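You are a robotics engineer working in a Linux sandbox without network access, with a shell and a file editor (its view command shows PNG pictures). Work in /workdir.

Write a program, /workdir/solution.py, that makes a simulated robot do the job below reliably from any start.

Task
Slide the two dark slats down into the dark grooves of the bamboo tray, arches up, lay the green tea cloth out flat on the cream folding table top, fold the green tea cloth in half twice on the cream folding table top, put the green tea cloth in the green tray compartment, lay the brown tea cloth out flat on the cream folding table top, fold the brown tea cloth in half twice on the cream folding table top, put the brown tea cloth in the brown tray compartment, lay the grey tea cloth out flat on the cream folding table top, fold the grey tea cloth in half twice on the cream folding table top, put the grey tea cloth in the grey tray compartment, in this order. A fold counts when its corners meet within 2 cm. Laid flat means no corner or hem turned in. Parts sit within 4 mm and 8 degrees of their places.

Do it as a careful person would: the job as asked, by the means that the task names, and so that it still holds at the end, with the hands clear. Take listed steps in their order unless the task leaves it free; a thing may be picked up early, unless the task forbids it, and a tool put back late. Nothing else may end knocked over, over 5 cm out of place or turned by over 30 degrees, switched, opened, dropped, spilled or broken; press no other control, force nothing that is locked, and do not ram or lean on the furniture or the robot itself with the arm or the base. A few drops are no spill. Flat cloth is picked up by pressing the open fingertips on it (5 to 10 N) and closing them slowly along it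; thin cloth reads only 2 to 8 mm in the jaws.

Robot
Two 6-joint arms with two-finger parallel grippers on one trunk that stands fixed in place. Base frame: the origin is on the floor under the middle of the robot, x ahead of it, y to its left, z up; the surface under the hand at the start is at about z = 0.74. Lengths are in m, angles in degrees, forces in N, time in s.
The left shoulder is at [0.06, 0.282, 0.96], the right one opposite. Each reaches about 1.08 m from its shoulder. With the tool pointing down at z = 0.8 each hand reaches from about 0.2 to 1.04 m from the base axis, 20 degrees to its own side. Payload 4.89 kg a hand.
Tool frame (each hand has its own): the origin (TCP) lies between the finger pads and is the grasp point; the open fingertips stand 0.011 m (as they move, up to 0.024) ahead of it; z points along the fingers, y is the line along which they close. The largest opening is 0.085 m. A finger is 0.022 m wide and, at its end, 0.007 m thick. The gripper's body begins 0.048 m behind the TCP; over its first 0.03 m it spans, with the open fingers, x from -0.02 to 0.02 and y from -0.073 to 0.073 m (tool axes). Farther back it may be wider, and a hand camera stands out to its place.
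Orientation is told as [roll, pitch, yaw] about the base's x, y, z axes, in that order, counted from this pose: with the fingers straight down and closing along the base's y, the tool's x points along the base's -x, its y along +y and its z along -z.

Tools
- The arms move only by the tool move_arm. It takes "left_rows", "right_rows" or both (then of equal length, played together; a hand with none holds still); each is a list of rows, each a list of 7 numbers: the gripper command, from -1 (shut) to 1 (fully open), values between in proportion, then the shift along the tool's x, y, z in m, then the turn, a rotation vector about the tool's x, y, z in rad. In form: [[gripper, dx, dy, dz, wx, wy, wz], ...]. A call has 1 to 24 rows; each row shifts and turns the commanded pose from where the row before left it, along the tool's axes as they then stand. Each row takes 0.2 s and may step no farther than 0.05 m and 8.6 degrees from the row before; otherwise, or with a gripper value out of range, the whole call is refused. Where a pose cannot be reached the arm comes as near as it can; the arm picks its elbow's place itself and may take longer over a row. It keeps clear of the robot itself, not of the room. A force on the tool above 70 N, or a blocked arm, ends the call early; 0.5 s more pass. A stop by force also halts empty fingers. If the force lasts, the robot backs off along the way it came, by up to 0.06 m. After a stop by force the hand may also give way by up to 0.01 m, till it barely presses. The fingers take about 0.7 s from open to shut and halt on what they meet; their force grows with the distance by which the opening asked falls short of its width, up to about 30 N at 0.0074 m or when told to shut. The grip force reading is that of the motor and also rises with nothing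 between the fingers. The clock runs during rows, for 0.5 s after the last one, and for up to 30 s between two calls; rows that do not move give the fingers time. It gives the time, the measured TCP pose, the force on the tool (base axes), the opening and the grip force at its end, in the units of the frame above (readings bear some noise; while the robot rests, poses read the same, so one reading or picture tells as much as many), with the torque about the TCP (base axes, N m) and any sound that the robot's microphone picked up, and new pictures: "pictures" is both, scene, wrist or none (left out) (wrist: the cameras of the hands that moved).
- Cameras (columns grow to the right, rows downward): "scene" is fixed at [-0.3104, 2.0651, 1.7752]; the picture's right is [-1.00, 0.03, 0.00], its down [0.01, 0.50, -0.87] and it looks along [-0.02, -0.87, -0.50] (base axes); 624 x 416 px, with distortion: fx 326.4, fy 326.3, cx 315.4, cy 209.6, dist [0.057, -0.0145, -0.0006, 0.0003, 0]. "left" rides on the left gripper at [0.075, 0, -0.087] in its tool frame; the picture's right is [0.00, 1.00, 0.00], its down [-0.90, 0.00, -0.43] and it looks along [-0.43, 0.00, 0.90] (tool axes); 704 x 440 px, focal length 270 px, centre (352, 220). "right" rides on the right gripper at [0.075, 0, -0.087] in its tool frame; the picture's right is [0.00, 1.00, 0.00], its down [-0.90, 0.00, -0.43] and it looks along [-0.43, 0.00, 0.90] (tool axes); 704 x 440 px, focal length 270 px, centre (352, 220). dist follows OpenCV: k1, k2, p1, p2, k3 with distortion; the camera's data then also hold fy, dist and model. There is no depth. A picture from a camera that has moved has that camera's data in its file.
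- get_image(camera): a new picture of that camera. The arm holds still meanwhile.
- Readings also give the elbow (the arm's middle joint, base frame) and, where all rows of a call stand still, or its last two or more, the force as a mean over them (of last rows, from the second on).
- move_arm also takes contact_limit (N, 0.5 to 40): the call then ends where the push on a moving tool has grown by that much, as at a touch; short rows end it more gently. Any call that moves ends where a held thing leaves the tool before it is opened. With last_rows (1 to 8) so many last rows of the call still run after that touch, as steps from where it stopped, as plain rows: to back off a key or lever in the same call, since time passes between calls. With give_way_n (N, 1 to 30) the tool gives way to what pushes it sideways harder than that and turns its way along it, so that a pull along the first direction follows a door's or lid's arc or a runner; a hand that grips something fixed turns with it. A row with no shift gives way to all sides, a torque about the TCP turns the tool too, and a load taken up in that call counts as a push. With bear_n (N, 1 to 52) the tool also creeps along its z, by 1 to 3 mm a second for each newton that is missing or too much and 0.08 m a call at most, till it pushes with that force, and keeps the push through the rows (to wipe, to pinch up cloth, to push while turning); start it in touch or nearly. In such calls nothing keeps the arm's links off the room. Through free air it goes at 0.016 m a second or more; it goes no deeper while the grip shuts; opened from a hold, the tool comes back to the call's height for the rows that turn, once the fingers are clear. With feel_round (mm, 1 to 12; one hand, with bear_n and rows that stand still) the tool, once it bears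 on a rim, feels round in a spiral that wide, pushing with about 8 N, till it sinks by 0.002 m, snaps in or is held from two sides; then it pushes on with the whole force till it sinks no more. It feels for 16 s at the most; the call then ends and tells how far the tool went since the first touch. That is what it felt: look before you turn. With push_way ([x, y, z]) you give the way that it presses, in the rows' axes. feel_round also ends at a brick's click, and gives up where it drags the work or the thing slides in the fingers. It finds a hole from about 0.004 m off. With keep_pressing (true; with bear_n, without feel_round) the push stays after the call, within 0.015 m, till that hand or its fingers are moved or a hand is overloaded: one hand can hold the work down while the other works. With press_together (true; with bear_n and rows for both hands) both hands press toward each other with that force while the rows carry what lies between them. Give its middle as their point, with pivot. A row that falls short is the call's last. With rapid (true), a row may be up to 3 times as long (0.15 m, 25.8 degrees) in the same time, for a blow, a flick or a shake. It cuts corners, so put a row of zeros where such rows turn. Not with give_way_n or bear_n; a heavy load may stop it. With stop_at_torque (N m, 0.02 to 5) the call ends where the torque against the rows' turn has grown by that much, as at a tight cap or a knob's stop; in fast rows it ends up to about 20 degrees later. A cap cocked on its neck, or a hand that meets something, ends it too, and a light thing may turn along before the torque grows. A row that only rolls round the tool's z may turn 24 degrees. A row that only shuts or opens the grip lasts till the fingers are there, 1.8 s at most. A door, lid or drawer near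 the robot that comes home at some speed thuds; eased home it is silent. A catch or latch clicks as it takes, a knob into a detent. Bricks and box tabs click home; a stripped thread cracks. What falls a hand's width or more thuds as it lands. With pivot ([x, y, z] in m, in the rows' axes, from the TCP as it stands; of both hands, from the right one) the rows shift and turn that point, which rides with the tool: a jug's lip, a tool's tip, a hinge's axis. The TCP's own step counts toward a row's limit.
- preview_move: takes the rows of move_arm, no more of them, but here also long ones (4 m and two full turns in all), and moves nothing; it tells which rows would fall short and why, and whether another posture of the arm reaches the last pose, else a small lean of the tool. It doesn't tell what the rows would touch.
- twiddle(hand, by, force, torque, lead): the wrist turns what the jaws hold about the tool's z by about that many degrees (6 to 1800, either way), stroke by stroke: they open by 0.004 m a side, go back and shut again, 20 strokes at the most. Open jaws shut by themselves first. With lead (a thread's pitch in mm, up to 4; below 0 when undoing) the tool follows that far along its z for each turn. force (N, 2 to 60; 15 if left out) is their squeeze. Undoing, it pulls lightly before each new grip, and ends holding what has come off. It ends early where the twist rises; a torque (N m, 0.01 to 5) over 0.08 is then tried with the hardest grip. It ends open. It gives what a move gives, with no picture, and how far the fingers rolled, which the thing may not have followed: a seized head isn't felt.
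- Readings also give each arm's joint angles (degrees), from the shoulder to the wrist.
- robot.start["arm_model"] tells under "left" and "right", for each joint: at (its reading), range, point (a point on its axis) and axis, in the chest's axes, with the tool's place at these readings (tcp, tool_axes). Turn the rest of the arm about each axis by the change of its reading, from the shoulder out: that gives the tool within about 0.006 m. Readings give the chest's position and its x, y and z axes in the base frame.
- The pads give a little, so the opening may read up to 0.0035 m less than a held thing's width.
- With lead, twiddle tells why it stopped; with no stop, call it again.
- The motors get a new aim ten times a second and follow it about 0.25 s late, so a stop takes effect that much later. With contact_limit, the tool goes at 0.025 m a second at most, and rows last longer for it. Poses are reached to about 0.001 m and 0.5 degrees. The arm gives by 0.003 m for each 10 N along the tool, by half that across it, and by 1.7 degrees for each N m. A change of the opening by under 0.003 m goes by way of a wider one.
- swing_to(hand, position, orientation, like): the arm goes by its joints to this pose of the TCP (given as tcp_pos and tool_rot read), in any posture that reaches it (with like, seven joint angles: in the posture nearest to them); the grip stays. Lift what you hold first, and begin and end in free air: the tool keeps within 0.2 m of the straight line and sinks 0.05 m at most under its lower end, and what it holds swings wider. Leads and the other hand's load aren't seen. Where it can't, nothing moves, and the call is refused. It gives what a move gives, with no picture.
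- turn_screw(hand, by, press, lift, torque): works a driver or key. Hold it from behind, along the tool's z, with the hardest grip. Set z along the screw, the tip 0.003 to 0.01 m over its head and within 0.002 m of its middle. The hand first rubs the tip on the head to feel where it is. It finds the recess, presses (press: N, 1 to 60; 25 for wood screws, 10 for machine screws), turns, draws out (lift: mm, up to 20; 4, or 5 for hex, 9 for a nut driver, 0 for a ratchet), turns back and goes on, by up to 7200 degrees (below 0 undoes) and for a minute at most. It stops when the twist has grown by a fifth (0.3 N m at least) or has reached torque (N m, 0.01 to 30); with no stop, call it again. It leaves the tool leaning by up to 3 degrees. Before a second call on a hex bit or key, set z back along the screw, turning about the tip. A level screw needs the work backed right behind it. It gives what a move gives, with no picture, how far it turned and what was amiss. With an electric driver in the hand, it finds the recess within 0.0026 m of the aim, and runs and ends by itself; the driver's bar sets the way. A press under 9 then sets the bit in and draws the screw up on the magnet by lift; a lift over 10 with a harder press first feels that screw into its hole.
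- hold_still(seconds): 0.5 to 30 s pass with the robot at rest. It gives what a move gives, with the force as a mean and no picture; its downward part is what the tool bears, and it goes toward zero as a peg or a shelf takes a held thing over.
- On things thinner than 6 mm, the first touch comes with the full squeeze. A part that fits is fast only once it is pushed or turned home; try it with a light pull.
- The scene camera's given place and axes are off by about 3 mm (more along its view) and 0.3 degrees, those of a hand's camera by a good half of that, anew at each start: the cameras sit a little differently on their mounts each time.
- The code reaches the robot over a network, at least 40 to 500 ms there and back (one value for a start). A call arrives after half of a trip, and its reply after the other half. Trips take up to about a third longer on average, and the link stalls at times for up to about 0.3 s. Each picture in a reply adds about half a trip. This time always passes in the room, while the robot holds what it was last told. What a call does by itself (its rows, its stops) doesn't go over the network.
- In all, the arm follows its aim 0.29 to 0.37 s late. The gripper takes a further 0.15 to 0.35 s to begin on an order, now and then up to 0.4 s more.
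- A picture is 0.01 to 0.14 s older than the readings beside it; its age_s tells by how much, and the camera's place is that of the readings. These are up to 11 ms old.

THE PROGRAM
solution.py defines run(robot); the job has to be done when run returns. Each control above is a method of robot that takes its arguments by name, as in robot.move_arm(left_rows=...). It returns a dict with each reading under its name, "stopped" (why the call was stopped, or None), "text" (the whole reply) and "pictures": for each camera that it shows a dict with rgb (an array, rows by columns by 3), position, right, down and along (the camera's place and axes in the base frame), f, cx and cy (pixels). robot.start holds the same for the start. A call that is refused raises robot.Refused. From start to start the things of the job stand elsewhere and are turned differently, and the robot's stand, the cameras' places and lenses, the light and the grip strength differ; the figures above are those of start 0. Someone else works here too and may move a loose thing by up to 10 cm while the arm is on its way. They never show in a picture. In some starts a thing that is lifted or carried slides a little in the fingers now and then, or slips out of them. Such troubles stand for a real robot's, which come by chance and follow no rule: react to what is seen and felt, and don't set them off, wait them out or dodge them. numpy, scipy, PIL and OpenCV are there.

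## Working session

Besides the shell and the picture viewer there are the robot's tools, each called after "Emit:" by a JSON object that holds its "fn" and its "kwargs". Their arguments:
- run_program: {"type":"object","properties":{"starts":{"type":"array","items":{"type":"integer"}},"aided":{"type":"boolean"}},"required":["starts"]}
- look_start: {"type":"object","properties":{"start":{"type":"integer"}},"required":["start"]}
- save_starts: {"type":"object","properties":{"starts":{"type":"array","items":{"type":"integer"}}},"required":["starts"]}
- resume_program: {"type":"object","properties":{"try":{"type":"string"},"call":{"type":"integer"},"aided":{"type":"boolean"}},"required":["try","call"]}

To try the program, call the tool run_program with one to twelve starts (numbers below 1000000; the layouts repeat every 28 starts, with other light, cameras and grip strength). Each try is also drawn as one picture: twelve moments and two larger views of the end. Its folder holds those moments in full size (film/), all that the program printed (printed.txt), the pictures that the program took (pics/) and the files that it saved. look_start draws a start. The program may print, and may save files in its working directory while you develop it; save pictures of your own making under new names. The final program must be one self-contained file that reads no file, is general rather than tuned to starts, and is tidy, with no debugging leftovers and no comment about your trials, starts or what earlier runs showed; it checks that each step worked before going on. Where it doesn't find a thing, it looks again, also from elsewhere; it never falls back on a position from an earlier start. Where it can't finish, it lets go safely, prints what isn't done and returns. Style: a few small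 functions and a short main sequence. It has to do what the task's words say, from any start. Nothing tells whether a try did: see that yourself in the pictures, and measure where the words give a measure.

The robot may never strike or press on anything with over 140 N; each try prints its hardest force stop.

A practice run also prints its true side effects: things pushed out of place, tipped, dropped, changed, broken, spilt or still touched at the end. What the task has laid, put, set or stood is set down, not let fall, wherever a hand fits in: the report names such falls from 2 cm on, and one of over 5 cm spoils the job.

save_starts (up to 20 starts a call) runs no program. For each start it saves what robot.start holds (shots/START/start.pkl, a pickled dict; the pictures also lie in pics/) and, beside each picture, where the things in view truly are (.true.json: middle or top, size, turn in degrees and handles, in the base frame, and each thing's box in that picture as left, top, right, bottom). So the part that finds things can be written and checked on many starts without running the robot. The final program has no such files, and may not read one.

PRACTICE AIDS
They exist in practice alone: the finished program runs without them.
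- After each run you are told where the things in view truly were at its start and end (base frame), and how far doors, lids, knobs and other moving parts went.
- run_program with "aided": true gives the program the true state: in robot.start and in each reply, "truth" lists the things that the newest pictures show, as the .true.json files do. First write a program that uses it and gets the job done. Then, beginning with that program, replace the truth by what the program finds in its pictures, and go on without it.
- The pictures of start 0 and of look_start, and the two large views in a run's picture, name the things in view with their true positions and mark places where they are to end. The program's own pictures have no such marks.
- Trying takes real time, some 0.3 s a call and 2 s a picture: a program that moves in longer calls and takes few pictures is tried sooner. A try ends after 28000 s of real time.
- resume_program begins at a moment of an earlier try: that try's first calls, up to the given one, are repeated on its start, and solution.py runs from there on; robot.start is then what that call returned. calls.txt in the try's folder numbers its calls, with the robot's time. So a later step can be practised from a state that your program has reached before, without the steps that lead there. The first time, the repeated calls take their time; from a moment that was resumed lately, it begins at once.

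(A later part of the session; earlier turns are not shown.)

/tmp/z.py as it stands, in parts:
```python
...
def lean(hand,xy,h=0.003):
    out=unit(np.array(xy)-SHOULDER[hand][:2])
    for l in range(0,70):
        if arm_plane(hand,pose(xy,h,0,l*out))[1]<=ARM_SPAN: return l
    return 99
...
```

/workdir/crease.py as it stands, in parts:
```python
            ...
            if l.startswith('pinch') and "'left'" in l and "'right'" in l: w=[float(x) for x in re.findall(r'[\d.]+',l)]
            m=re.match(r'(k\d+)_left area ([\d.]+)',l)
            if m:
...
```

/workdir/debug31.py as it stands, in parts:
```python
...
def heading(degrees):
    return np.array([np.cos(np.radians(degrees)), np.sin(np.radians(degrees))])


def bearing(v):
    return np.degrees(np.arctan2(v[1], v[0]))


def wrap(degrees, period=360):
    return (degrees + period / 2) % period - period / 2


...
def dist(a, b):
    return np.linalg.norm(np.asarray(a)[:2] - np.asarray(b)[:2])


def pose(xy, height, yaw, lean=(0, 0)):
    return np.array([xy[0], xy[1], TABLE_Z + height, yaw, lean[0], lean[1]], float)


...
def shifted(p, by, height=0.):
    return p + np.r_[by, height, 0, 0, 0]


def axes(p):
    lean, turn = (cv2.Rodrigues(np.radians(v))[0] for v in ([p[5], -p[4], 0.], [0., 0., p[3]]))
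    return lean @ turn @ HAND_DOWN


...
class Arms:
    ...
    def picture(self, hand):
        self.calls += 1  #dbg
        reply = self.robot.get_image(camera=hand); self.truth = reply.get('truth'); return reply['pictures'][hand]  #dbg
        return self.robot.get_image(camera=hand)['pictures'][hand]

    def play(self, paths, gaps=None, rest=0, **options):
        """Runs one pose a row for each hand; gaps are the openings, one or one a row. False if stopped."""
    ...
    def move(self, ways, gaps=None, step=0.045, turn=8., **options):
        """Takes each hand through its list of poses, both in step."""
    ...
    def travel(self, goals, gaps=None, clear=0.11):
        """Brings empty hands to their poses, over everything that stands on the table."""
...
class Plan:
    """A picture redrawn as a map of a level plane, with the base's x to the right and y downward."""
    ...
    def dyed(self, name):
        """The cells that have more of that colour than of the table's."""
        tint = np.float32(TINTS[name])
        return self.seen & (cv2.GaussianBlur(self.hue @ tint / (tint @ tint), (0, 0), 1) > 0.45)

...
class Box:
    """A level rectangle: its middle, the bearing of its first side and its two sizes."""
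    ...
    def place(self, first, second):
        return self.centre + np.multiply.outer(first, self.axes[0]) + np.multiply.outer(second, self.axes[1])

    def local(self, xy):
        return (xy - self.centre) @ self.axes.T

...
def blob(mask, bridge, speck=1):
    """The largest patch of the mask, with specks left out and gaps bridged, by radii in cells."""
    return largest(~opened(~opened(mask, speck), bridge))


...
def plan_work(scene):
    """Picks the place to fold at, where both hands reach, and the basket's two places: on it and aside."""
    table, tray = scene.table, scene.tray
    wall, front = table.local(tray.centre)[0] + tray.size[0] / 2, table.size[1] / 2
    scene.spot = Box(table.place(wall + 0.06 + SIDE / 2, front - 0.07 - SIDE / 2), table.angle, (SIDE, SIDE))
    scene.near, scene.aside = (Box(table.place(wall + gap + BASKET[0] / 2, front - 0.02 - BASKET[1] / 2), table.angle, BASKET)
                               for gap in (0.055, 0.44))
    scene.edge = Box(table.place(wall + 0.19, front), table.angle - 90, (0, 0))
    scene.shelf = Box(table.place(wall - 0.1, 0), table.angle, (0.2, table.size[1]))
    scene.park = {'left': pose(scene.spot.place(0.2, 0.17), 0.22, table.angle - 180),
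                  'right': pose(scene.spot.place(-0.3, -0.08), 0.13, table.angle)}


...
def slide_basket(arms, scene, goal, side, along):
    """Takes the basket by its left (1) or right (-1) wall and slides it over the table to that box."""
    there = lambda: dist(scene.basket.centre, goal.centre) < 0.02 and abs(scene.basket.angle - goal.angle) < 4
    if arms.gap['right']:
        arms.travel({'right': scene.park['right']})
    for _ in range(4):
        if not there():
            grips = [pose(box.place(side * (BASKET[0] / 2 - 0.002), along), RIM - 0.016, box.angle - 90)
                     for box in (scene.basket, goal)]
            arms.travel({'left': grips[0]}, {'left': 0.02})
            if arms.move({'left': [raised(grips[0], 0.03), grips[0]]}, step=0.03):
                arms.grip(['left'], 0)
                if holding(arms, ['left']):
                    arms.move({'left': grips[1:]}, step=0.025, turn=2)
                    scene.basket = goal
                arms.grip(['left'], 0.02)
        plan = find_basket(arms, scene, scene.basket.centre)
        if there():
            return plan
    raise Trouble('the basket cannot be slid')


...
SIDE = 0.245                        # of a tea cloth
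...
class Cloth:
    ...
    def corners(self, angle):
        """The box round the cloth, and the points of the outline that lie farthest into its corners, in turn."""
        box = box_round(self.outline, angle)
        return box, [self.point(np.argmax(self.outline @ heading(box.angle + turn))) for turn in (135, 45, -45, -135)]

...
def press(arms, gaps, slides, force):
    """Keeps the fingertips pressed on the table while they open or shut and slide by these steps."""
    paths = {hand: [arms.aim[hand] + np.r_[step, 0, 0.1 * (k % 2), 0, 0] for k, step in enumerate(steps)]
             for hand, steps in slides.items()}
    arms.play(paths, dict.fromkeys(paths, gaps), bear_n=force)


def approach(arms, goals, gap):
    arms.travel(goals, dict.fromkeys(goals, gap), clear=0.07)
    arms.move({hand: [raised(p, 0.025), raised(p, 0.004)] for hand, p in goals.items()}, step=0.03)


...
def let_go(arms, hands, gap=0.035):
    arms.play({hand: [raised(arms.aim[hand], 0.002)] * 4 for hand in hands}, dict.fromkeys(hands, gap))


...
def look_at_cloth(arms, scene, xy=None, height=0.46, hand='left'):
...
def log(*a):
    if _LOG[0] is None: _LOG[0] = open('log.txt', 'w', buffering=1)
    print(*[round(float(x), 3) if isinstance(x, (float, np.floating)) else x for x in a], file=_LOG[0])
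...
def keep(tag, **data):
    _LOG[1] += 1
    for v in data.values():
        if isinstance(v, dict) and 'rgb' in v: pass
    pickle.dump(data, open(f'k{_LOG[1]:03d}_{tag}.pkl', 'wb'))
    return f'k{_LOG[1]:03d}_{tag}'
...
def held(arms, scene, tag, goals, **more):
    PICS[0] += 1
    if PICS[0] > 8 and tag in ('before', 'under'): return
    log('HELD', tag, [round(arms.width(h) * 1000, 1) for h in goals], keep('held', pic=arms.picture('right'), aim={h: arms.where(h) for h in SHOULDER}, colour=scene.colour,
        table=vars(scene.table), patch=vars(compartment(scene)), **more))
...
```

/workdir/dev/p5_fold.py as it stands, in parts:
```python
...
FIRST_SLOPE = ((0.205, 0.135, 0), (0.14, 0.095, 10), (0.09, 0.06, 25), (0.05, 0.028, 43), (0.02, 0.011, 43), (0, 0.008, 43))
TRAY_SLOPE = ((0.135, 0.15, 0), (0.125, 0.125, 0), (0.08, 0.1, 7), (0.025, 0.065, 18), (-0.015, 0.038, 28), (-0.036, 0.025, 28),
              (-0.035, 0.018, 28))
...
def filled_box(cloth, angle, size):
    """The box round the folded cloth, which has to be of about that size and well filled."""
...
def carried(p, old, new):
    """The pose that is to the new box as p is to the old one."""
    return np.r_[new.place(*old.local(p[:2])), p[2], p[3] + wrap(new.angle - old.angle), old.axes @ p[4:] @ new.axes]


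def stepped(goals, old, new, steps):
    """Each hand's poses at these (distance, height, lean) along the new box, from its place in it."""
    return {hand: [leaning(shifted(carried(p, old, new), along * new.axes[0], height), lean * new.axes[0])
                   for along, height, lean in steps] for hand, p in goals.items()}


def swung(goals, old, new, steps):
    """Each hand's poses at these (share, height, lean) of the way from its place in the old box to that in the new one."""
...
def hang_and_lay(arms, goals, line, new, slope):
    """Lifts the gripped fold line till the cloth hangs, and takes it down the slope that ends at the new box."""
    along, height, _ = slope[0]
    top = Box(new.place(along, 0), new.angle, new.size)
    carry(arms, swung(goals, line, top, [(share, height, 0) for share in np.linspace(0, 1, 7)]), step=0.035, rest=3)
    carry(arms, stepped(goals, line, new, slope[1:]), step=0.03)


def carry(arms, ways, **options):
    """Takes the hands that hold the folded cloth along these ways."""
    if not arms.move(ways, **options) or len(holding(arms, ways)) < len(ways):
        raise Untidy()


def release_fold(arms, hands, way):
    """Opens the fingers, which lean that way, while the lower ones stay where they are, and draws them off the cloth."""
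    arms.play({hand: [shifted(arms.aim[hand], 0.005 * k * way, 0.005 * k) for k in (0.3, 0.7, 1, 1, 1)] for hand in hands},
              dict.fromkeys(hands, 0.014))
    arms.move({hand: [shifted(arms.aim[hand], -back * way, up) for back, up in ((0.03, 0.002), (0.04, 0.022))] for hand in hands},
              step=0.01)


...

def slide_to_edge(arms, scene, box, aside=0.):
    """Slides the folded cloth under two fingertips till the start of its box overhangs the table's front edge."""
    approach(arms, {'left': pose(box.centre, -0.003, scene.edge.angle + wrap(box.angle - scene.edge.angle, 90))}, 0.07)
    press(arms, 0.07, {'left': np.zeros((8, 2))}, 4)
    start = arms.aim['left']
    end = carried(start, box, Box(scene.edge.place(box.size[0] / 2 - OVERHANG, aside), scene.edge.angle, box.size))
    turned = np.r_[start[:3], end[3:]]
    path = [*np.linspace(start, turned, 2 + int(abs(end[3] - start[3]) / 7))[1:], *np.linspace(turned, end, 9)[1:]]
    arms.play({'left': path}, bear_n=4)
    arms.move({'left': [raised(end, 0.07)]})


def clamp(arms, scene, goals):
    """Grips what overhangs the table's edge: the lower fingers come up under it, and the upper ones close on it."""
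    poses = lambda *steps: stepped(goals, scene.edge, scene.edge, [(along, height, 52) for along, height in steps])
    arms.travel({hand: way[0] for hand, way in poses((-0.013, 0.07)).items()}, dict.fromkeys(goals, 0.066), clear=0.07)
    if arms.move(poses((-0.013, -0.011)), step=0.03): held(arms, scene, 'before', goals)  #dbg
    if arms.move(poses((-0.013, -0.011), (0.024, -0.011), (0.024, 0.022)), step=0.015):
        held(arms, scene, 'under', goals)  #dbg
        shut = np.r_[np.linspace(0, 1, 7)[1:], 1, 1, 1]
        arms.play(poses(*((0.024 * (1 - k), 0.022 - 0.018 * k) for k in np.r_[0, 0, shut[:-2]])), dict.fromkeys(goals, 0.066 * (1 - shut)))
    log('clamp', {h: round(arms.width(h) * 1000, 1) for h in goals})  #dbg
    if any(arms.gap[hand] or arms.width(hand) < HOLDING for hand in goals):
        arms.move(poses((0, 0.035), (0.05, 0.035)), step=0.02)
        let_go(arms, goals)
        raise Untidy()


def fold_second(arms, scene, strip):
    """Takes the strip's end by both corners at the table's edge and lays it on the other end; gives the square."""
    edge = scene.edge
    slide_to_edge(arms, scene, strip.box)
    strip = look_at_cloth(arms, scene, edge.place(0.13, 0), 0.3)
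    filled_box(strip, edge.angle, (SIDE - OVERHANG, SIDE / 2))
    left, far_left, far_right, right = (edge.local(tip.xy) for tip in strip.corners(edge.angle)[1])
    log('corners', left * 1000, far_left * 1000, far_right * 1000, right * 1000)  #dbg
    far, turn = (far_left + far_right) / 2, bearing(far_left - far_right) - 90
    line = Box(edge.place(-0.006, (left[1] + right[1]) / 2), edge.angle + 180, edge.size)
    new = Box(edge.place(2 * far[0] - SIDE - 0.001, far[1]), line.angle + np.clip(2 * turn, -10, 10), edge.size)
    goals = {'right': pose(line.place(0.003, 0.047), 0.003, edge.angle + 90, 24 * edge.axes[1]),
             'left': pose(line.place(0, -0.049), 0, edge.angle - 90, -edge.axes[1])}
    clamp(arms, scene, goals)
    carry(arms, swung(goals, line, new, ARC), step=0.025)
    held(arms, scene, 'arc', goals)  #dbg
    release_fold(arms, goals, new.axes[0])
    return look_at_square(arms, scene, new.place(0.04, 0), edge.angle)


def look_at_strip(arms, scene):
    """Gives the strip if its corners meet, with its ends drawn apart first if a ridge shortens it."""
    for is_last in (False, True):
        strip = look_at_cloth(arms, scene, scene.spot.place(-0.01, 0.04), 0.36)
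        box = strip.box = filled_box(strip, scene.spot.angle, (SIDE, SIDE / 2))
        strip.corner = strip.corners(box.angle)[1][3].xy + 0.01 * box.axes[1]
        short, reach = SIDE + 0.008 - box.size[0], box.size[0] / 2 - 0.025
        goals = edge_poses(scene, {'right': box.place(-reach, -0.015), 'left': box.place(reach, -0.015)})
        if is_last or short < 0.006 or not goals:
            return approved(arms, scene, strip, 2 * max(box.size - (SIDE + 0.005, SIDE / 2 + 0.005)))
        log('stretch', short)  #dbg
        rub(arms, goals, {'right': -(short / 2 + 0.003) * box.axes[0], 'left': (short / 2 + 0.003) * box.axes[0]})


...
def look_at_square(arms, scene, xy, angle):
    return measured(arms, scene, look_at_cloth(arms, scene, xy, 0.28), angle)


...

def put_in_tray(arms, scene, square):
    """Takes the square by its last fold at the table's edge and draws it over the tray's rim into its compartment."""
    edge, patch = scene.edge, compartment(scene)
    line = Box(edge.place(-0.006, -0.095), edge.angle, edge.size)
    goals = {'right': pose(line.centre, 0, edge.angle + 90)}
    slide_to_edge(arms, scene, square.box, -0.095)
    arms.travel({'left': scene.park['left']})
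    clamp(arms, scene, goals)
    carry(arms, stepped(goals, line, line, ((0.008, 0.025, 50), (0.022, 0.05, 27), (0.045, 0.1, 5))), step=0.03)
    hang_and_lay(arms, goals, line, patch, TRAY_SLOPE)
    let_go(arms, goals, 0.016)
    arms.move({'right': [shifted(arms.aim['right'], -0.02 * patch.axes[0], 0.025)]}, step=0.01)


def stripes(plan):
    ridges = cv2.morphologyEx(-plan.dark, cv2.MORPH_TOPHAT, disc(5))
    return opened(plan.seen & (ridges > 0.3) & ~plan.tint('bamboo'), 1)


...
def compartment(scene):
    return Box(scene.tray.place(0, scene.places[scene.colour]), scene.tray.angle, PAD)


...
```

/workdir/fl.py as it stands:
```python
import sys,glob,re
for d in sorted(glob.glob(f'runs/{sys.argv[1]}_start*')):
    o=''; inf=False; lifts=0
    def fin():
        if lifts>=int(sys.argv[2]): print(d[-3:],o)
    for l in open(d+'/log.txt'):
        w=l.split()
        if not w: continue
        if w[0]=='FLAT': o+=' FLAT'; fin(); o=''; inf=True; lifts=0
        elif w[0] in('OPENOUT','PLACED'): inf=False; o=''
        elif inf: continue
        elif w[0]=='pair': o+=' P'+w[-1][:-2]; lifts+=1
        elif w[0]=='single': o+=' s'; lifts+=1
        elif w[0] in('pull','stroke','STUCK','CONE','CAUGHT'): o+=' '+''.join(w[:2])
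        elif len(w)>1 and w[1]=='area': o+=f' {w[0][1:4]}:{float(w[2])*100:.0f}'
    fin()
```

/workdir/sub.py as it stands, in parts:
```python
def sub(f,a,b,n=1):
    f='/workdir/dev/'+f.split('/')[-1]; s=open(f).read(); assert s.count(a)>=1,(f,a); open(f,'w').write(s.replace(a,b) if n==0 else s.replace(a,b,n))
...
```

View /workdir/v/a.jpg

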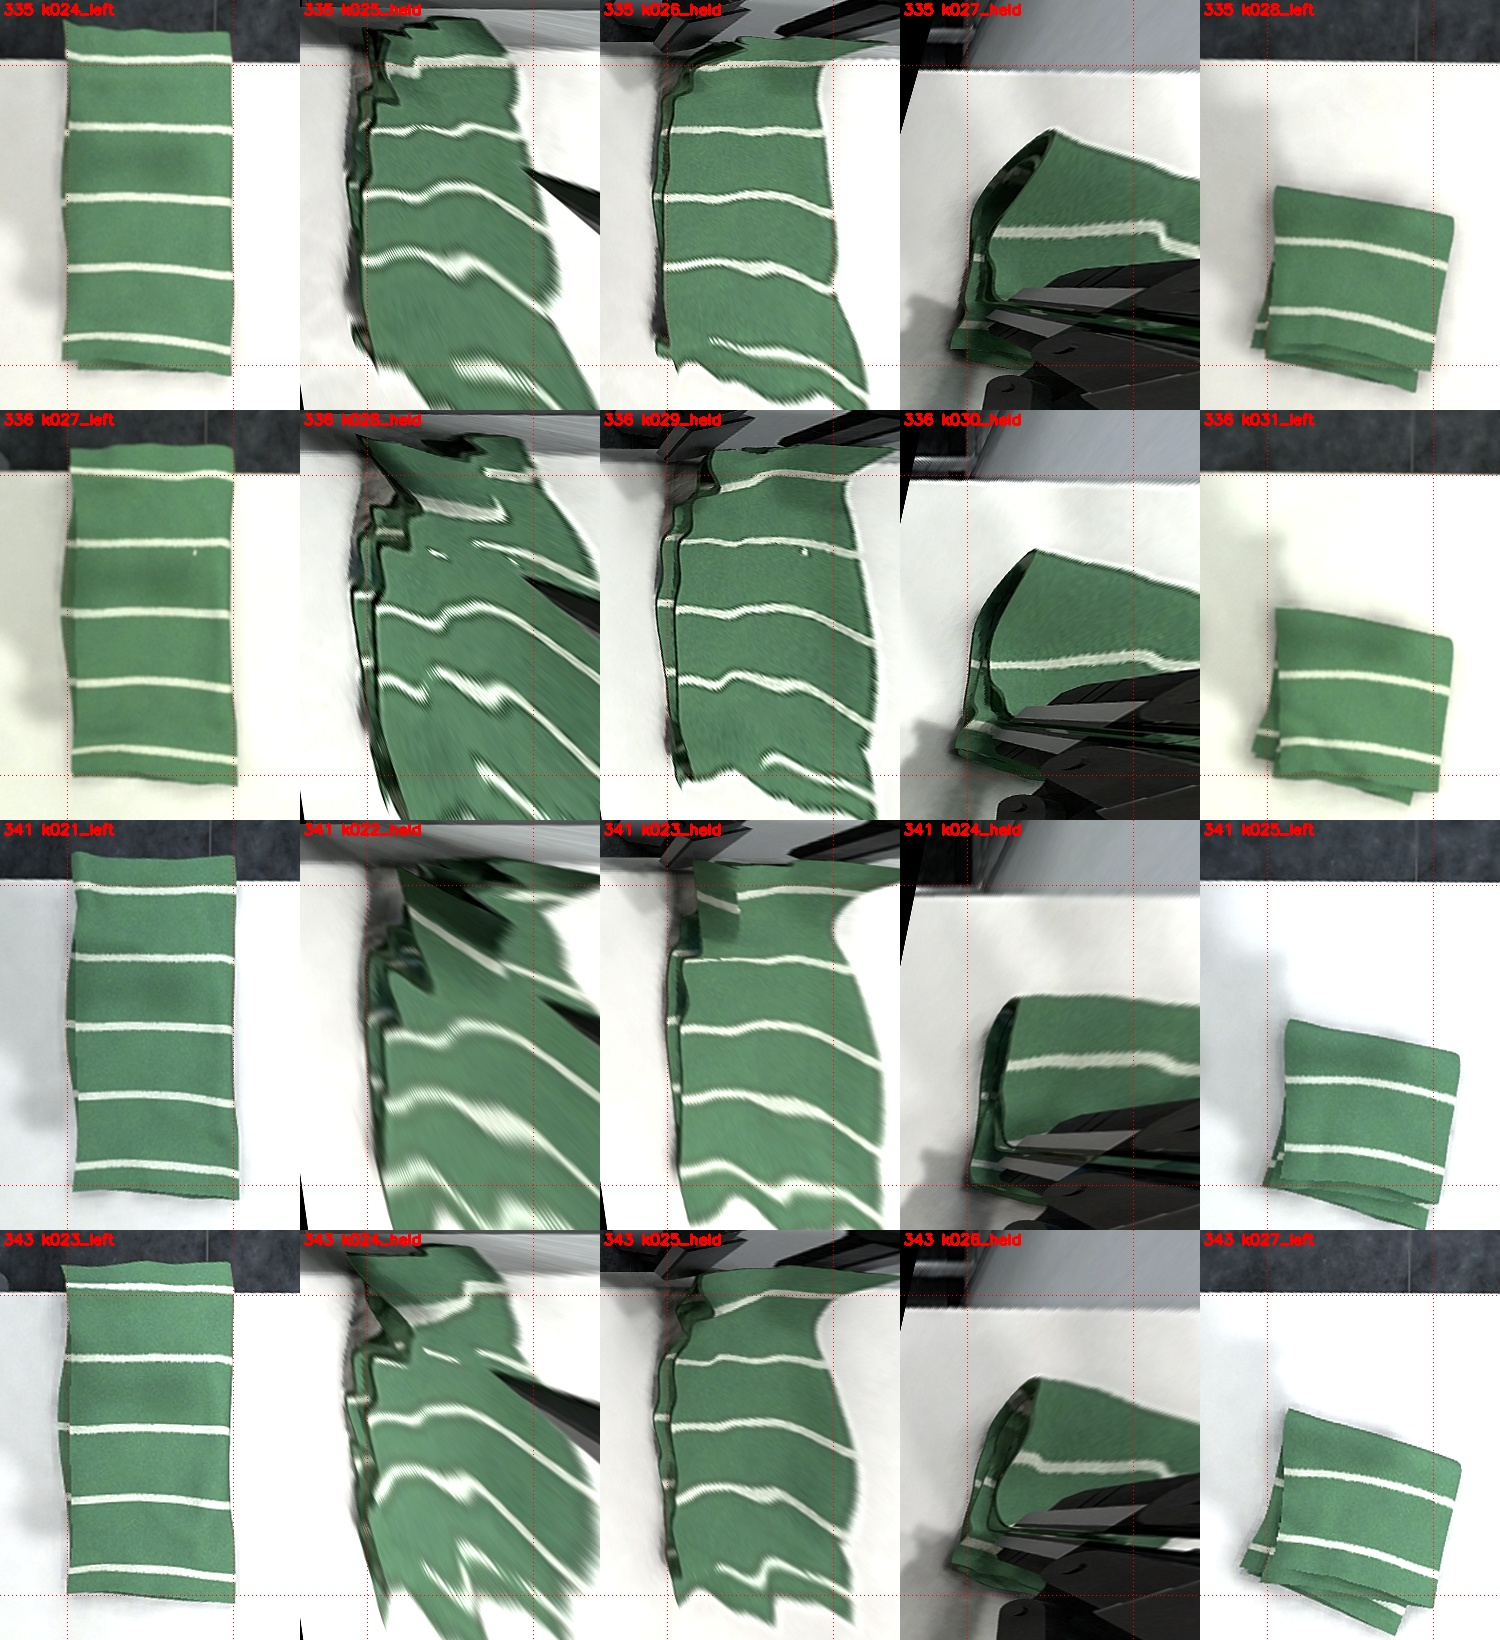

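```bash
cd /workdir; cp -r dev dev_bak20; python3 - <<'E'
from sub import sub, between
f='dev/p5_fold.py'
s=open(f).read()
def cut(a,b,new=''):
    global s
    i=s.index(a); j=s.index(b,i); s=s[:i]+new+s[j:]
def rep(a,b):
    global s
    assert s.count(a)==1,a; s=s.replace(a,b)
cut("TRAY_SLOPE =","MEET =",'''TRAY_SLOPE = ((0.135, 0.145, 0), (0.125, 0.12, 0), (0.08, 0.096, 7), (0.028, 0.063, 18), (-0.01, 0.038, 28), (-0.032, 0.025, 28),
              (-0.031, 0.018, 28))
# Their way with the strip's end from the table's edge till it is nearly over the other end: share of the way, height and lean.
ARC = ((0.05, 0.025, -45), (0.14, 0.045, -27), (0.32, 0.07, -7), (0.63, 0.085, 12), (1, 0.052, 30))
''')
cut("def slide_to_edge","def clamp",'''def slide_to_edge(arms, scene, box, goal):
    """Turns and slides the folded cloth under two fingertips till its box starts at that place beyond the table's edge."""
    approach(arms, {'left': pose(box.place(max(0, 0.082 - box.size[0] / 2), 0), -0.003, box.angle - 90)}, 0.065)
    press(arms, 0.065, {'left': np.zeros((8, 2))}, 4)
    start, angle = arms.aim['left'], scene.edge.angle
    end = carried(start, box, Box(goal + box.size[0] / 2 * heading(angle), angle, box.size))
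    end[3] = angle - 90
    turned = np.r_[start[:3], end[3:]]
    arms.play({'left': [*np.linspace(start, turned, 2 + int(abs(end[3] - start[3]) / 7.5))[1:],
                        *np.linspace(turned, end, 4 + int(dist(start, end) / 0.025))[1:]]}, bear_n=4)


''')
cut("    if arms.move(poses((-0.013, -0.011)), step=0.03)","    if arms.move(poses((-0.013, -0.011), (0.024")
cut("        held(arms, scene, 'under'","        shut =")
rep("[(along, height, 52) for","[(along, height, 50) for")
rep("(0.024, -0.011), (0.024, 0.022)","(0.025, -0.011), (0.025, 0.021)")
rep("(0.024 * (1 - k), 0.022 - 0.018 * k)","(0.025 * (1 - k), 0.021 - 0.017 * k)")
cut("def fold_second","def look_at_strip",'''def corner_below(arms, scene, hand, xy, outward):
    """Where that hand's camera now shows the corner that lay at xy and pointed that way."""
    pic = arms.picture(hand)
    plan = Plan(pic, np.zeros(pic['rgb'].shape[:2], np.uint8), xy, 0.06, 0.003)
    points = plan.xy[blob(plan.dyed(scene.colour) & (np.linalg.norm(plan.xy - xy, axis=2) < 0.055), 4, 1)]
    found = points[np.argmax(points @ heading(outward))] if len(points) > 300 else xy
    log('BELOW', hand, keep('below', pic=pic, xy=xy, found=found, colour=scene.colour), scene.edge.axes @ (found - xy) * 1000)  #dbg
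    return found if dist(found, xy) < 0.045 else xy


def fold_second(arms, scene, strip):
    """Takes the strip's end by both corners at the table's edge and lays it on the other end; gives the square."""
    edge = scene.edge
    slide_to_edge(arms, scene, strip.box, edge.place(-0.028, 0))
    strip = look_at_cloth(arms, scene, edge.place(0.13, 0), 0.3)
    filled_box(strip, edge.angle, (SIDE - 0.028, SIDE / 2))
    left, far_left, far_right, right = (tip.xy for tip in strip.corners(edge.angle)[1])
    line = Box(edge.place(-0.006, edge.local((left + right) / 2)[1]), edge.angle + 180, edge.size)
    depth, slant = SIDE + 0.004 - dist(line.centre, (far_left + far_right) / 2), wrap(bearing(far_left - far_right) - edge.angle - 90)
    goals = {'right': pose(line.place(0.003, 0.047), 0.003, edge.angle + 90, 24 * edge.axes[1]),
             'left': pose(line.place(0, -0.049), 0, edge.angle - 90, -edge.axes[1])}
    log('corners', depth * 1000, slant)  #dbg
    clamp(arms, scene, goals)
    carry(arms, swung(goals, line, Box(line.place(-0.158, 0), line.angle + TWIST, line.size), ARC), step=0.025, rest=1)
    far_left, far_right = (corner_below(arms, scene, hand, xy, edge.angle + turn)
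                           for hand, xy, turn in (('left', far_left, 45), ('right', far_right, -45)))
    turn = np.clip(wrap(bearing(far_left - far_right) - edge.angle - 90) + slant, -15, 15)
    new = Box((far_left + far_right) / 2 + depth * heading(line.angle + turn - 2 * slant), line.angle + turn, line.size)
    carry(arms, stepped(goals, line, new, ((0.014, 0.03, 40), (0, 0.013, 40))), step=0.015)
    release_fold(arms, goals, new.axes[0])
    return look_at_square(arms, scene, new.place(0.04, 0), new.angle - 180)


''')
cut("def put_in_tray","def stripes",'''def put_in_tray(arms, scene, square):
    """Takes the square by its four hems at the table's edge and draws it over the tray's rim into its compartment."""
    edge, box, patch = scene.edge, square.box, compartment(scene)
    line = Box(edge.place(-0.006, edge.local(scene.spot.centre)[1] - 0.088), edge.angle, edge.size)
    goals = {'right': pose(line.centre, 0, edge.angle + 90)}
    arms.travel({'right': scene.park['right']})
    slide_to_edge(arms, scene, Box(box.centre, box.angle + 180, box.size), line.place(-0.027, 0))
    arms.travel({'left': scene.park['left']})
    clamp(arms, scene, goals)
    carry(arms, stepped(goals, line, line, ((0.008, 0.025, 45), (0.022, 0.05, 27), (0.045, 0.1, 5))), step=0.03)
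    hang_and_lay(arms, goals, line, patch, TRAY_SLOPE)
    let_go(arms, goals, 0.016)
    arms.move({'right': [shifted(arms.aim['right'], -0.022 * patch.axes[0], 0.025)]}, step=0.01)


''')
open(f,'w').write(s)
sub('dev/p6_main.py',"    arms.travel({'right': scene.park['right']})\n    put_in_tray","    put_in_tray")
sub('dev/p2_scene.py',"    scene.edge = Box(table.place(wall + 0.19, front), table.angle - 90, (0, 0))\n","""    clear = (0.595 - table.place(0, front)[0]) / table.axes[0, 0]           # here the leaning wrists stay off the shoulders
    scene.edge = Box(table.place(max(wall + 0.195, clear), front), table.angle - 90, (0, 0))
""")
sub('dev/p2_scene.py','''"""Picks the place to fold at, where both hands reach, and the basket's two places: on it and aside."""''','''"""Picks the places to fold at, on the table and at its front edge, and the basket's two places: near and aside."""''')
E
sed -i 's/52)/50)/g' geo.py; echo 'TWIST=8' > dev/e27.py; ./build.sh dev/e27.py; cp solution.py debug31.py; python3 geo.py | grep -v "^   T" | cut -c1-120; python3 fl.py 031 6; grep -E "single|pair|area|pull|STUCK|stroke|CAUGHT" runs/031_start345/log.txt | tr '\n' ' ' | sed 's/_left area//g'
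```

```text
1 R [0, 0, 0, 0, 0, 0, 0, 0, 0] L [3, 3, 2, 0, 0, 0, 0, 0, 0] Lspan 0.33 sing 38 40 55
   room [2, 2, 3, 6, 13, 26, 43, 52, 52] tray 131 yaw [-7, 15, -171, -127]
2 R [0, 0, 0, 0, 0, 0, 0, 0, 0] L [0, 0, 0, 0, 0, 0, 0, 0, 0] Lspan 0.32 sing 38 42 54
   room [12, 12, 14, 17, 25, 37, 51, 52, 52] tray 90 yaw [-4, 20, -166, -122]
4 R [0, 0, 0, 0, 0, 0, 0, 0, 0] L [0, 0, 0, 0, 0, 0, 0, 0, 7] Lspan 0.32 sing 39 45 53
   room [28, 28, 31, 33, 38, 49, 51, 52, 46] tray 44 yaw [-1, 25, -156, -117]
5 R [0, 0, 0, 0, 0, 0, 0, 0, 0] L [0, 0, 0, 0, 0, 0, 0, 2, 9] Lspan 0.34 sing 40 45 53
   room [26, 26, 29, 31, 35, 46, 51, 50, 44] tray 35 yaw [-1, 24, -158, -119]
9 R [0, 0, 0, 0, 0, 0, 0, 0, 0] L [0, 0, 0, 0, 0, 0, 0, 0, 0] Lspan 0.32 sing 38 42 54
   room [11, 11, 14, 17, 25, 37, 51, 52, 52] tray 42 yaw [-4, 19, -166, -122]
14 R [0, 0, 0, 0, 0, 0, 0, 0, 0] L [3, 3, 1, 0, 0, 0, 0, 0, 0] Lspan 0.33 sing 38 40 55
   room [2, 2, 3, 6, 14, 26, 44, 52, 52] tray 76 yaw [-7, 15, -171, -126]
20 R [0, 0, 0, 0, 0, 0, 0, 0, 0] L [2, 2, 1, 0, 0, 0, 0, 0, 0] Lspan 0.33 sing 38 40 55
   room [2, 2, 4, 7, 15, 28, 45, 52, 52] tray 123 yaw [-6, 15, -171, -126]
23 R [0, 0, 0, 0, 0, 0, 0, 0, 0] L [0, 0, 0, 0, 0, 0, 0, 0, 6] Lspan 0.32 sing 39 45 53
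   room [27, 27, 30, 32, 37, 48, 51, 52, 47] tray 47 yaw [-2, 25, -157, -118]
27 R [0, 0, 0, 0, 0, 0, 0, 0, 0] L [0, 0, 0, 0, 0, 0, 0, 2, 9] Lspan 0.34 sing 40 45 53
   room [26, 26, 29, 30, 35, 46, 51, 50, 44] tray 35 yaw [-1, 24, -158, -119]
345  018:61 P-1 019:77 P-1 020:94 pull 021:96 P-1 022:96 pull 023:97 P1 024:94 pull 025:96 P1 026:89 pull 027:96 P-1 028:94 pull 029:97 stroke0 030:86 P-1 031:94 pull 032:95
k018 0.612 pair [(0.64, 121), (0.93, 82)] -1.0 k019 0.768 pair [(1.0, 84), (0.99, 75)] -1.0 k020 0.937 pull k021 0.957 pair [(0.99, 88), (1.0, 70)] -1.0 k022 0.959 pull k023 0.971 pair [(1.0, 82), (1.0, 89)] 1.0 k024 0.945 pull k025 0.957 pair [(0.98, 71), (1.0, 78)] 1.0 k026 0.892 pull k027 0.959 pair [(1.0, 95), (1.0, 75)] -1.0 k028 0.936 pull k029 0.966 stroke 0 k030 0.862 pair [(1.0, 99), (1.0, 86)] -1.0 k031 0.941 pull k032 0.952 
```

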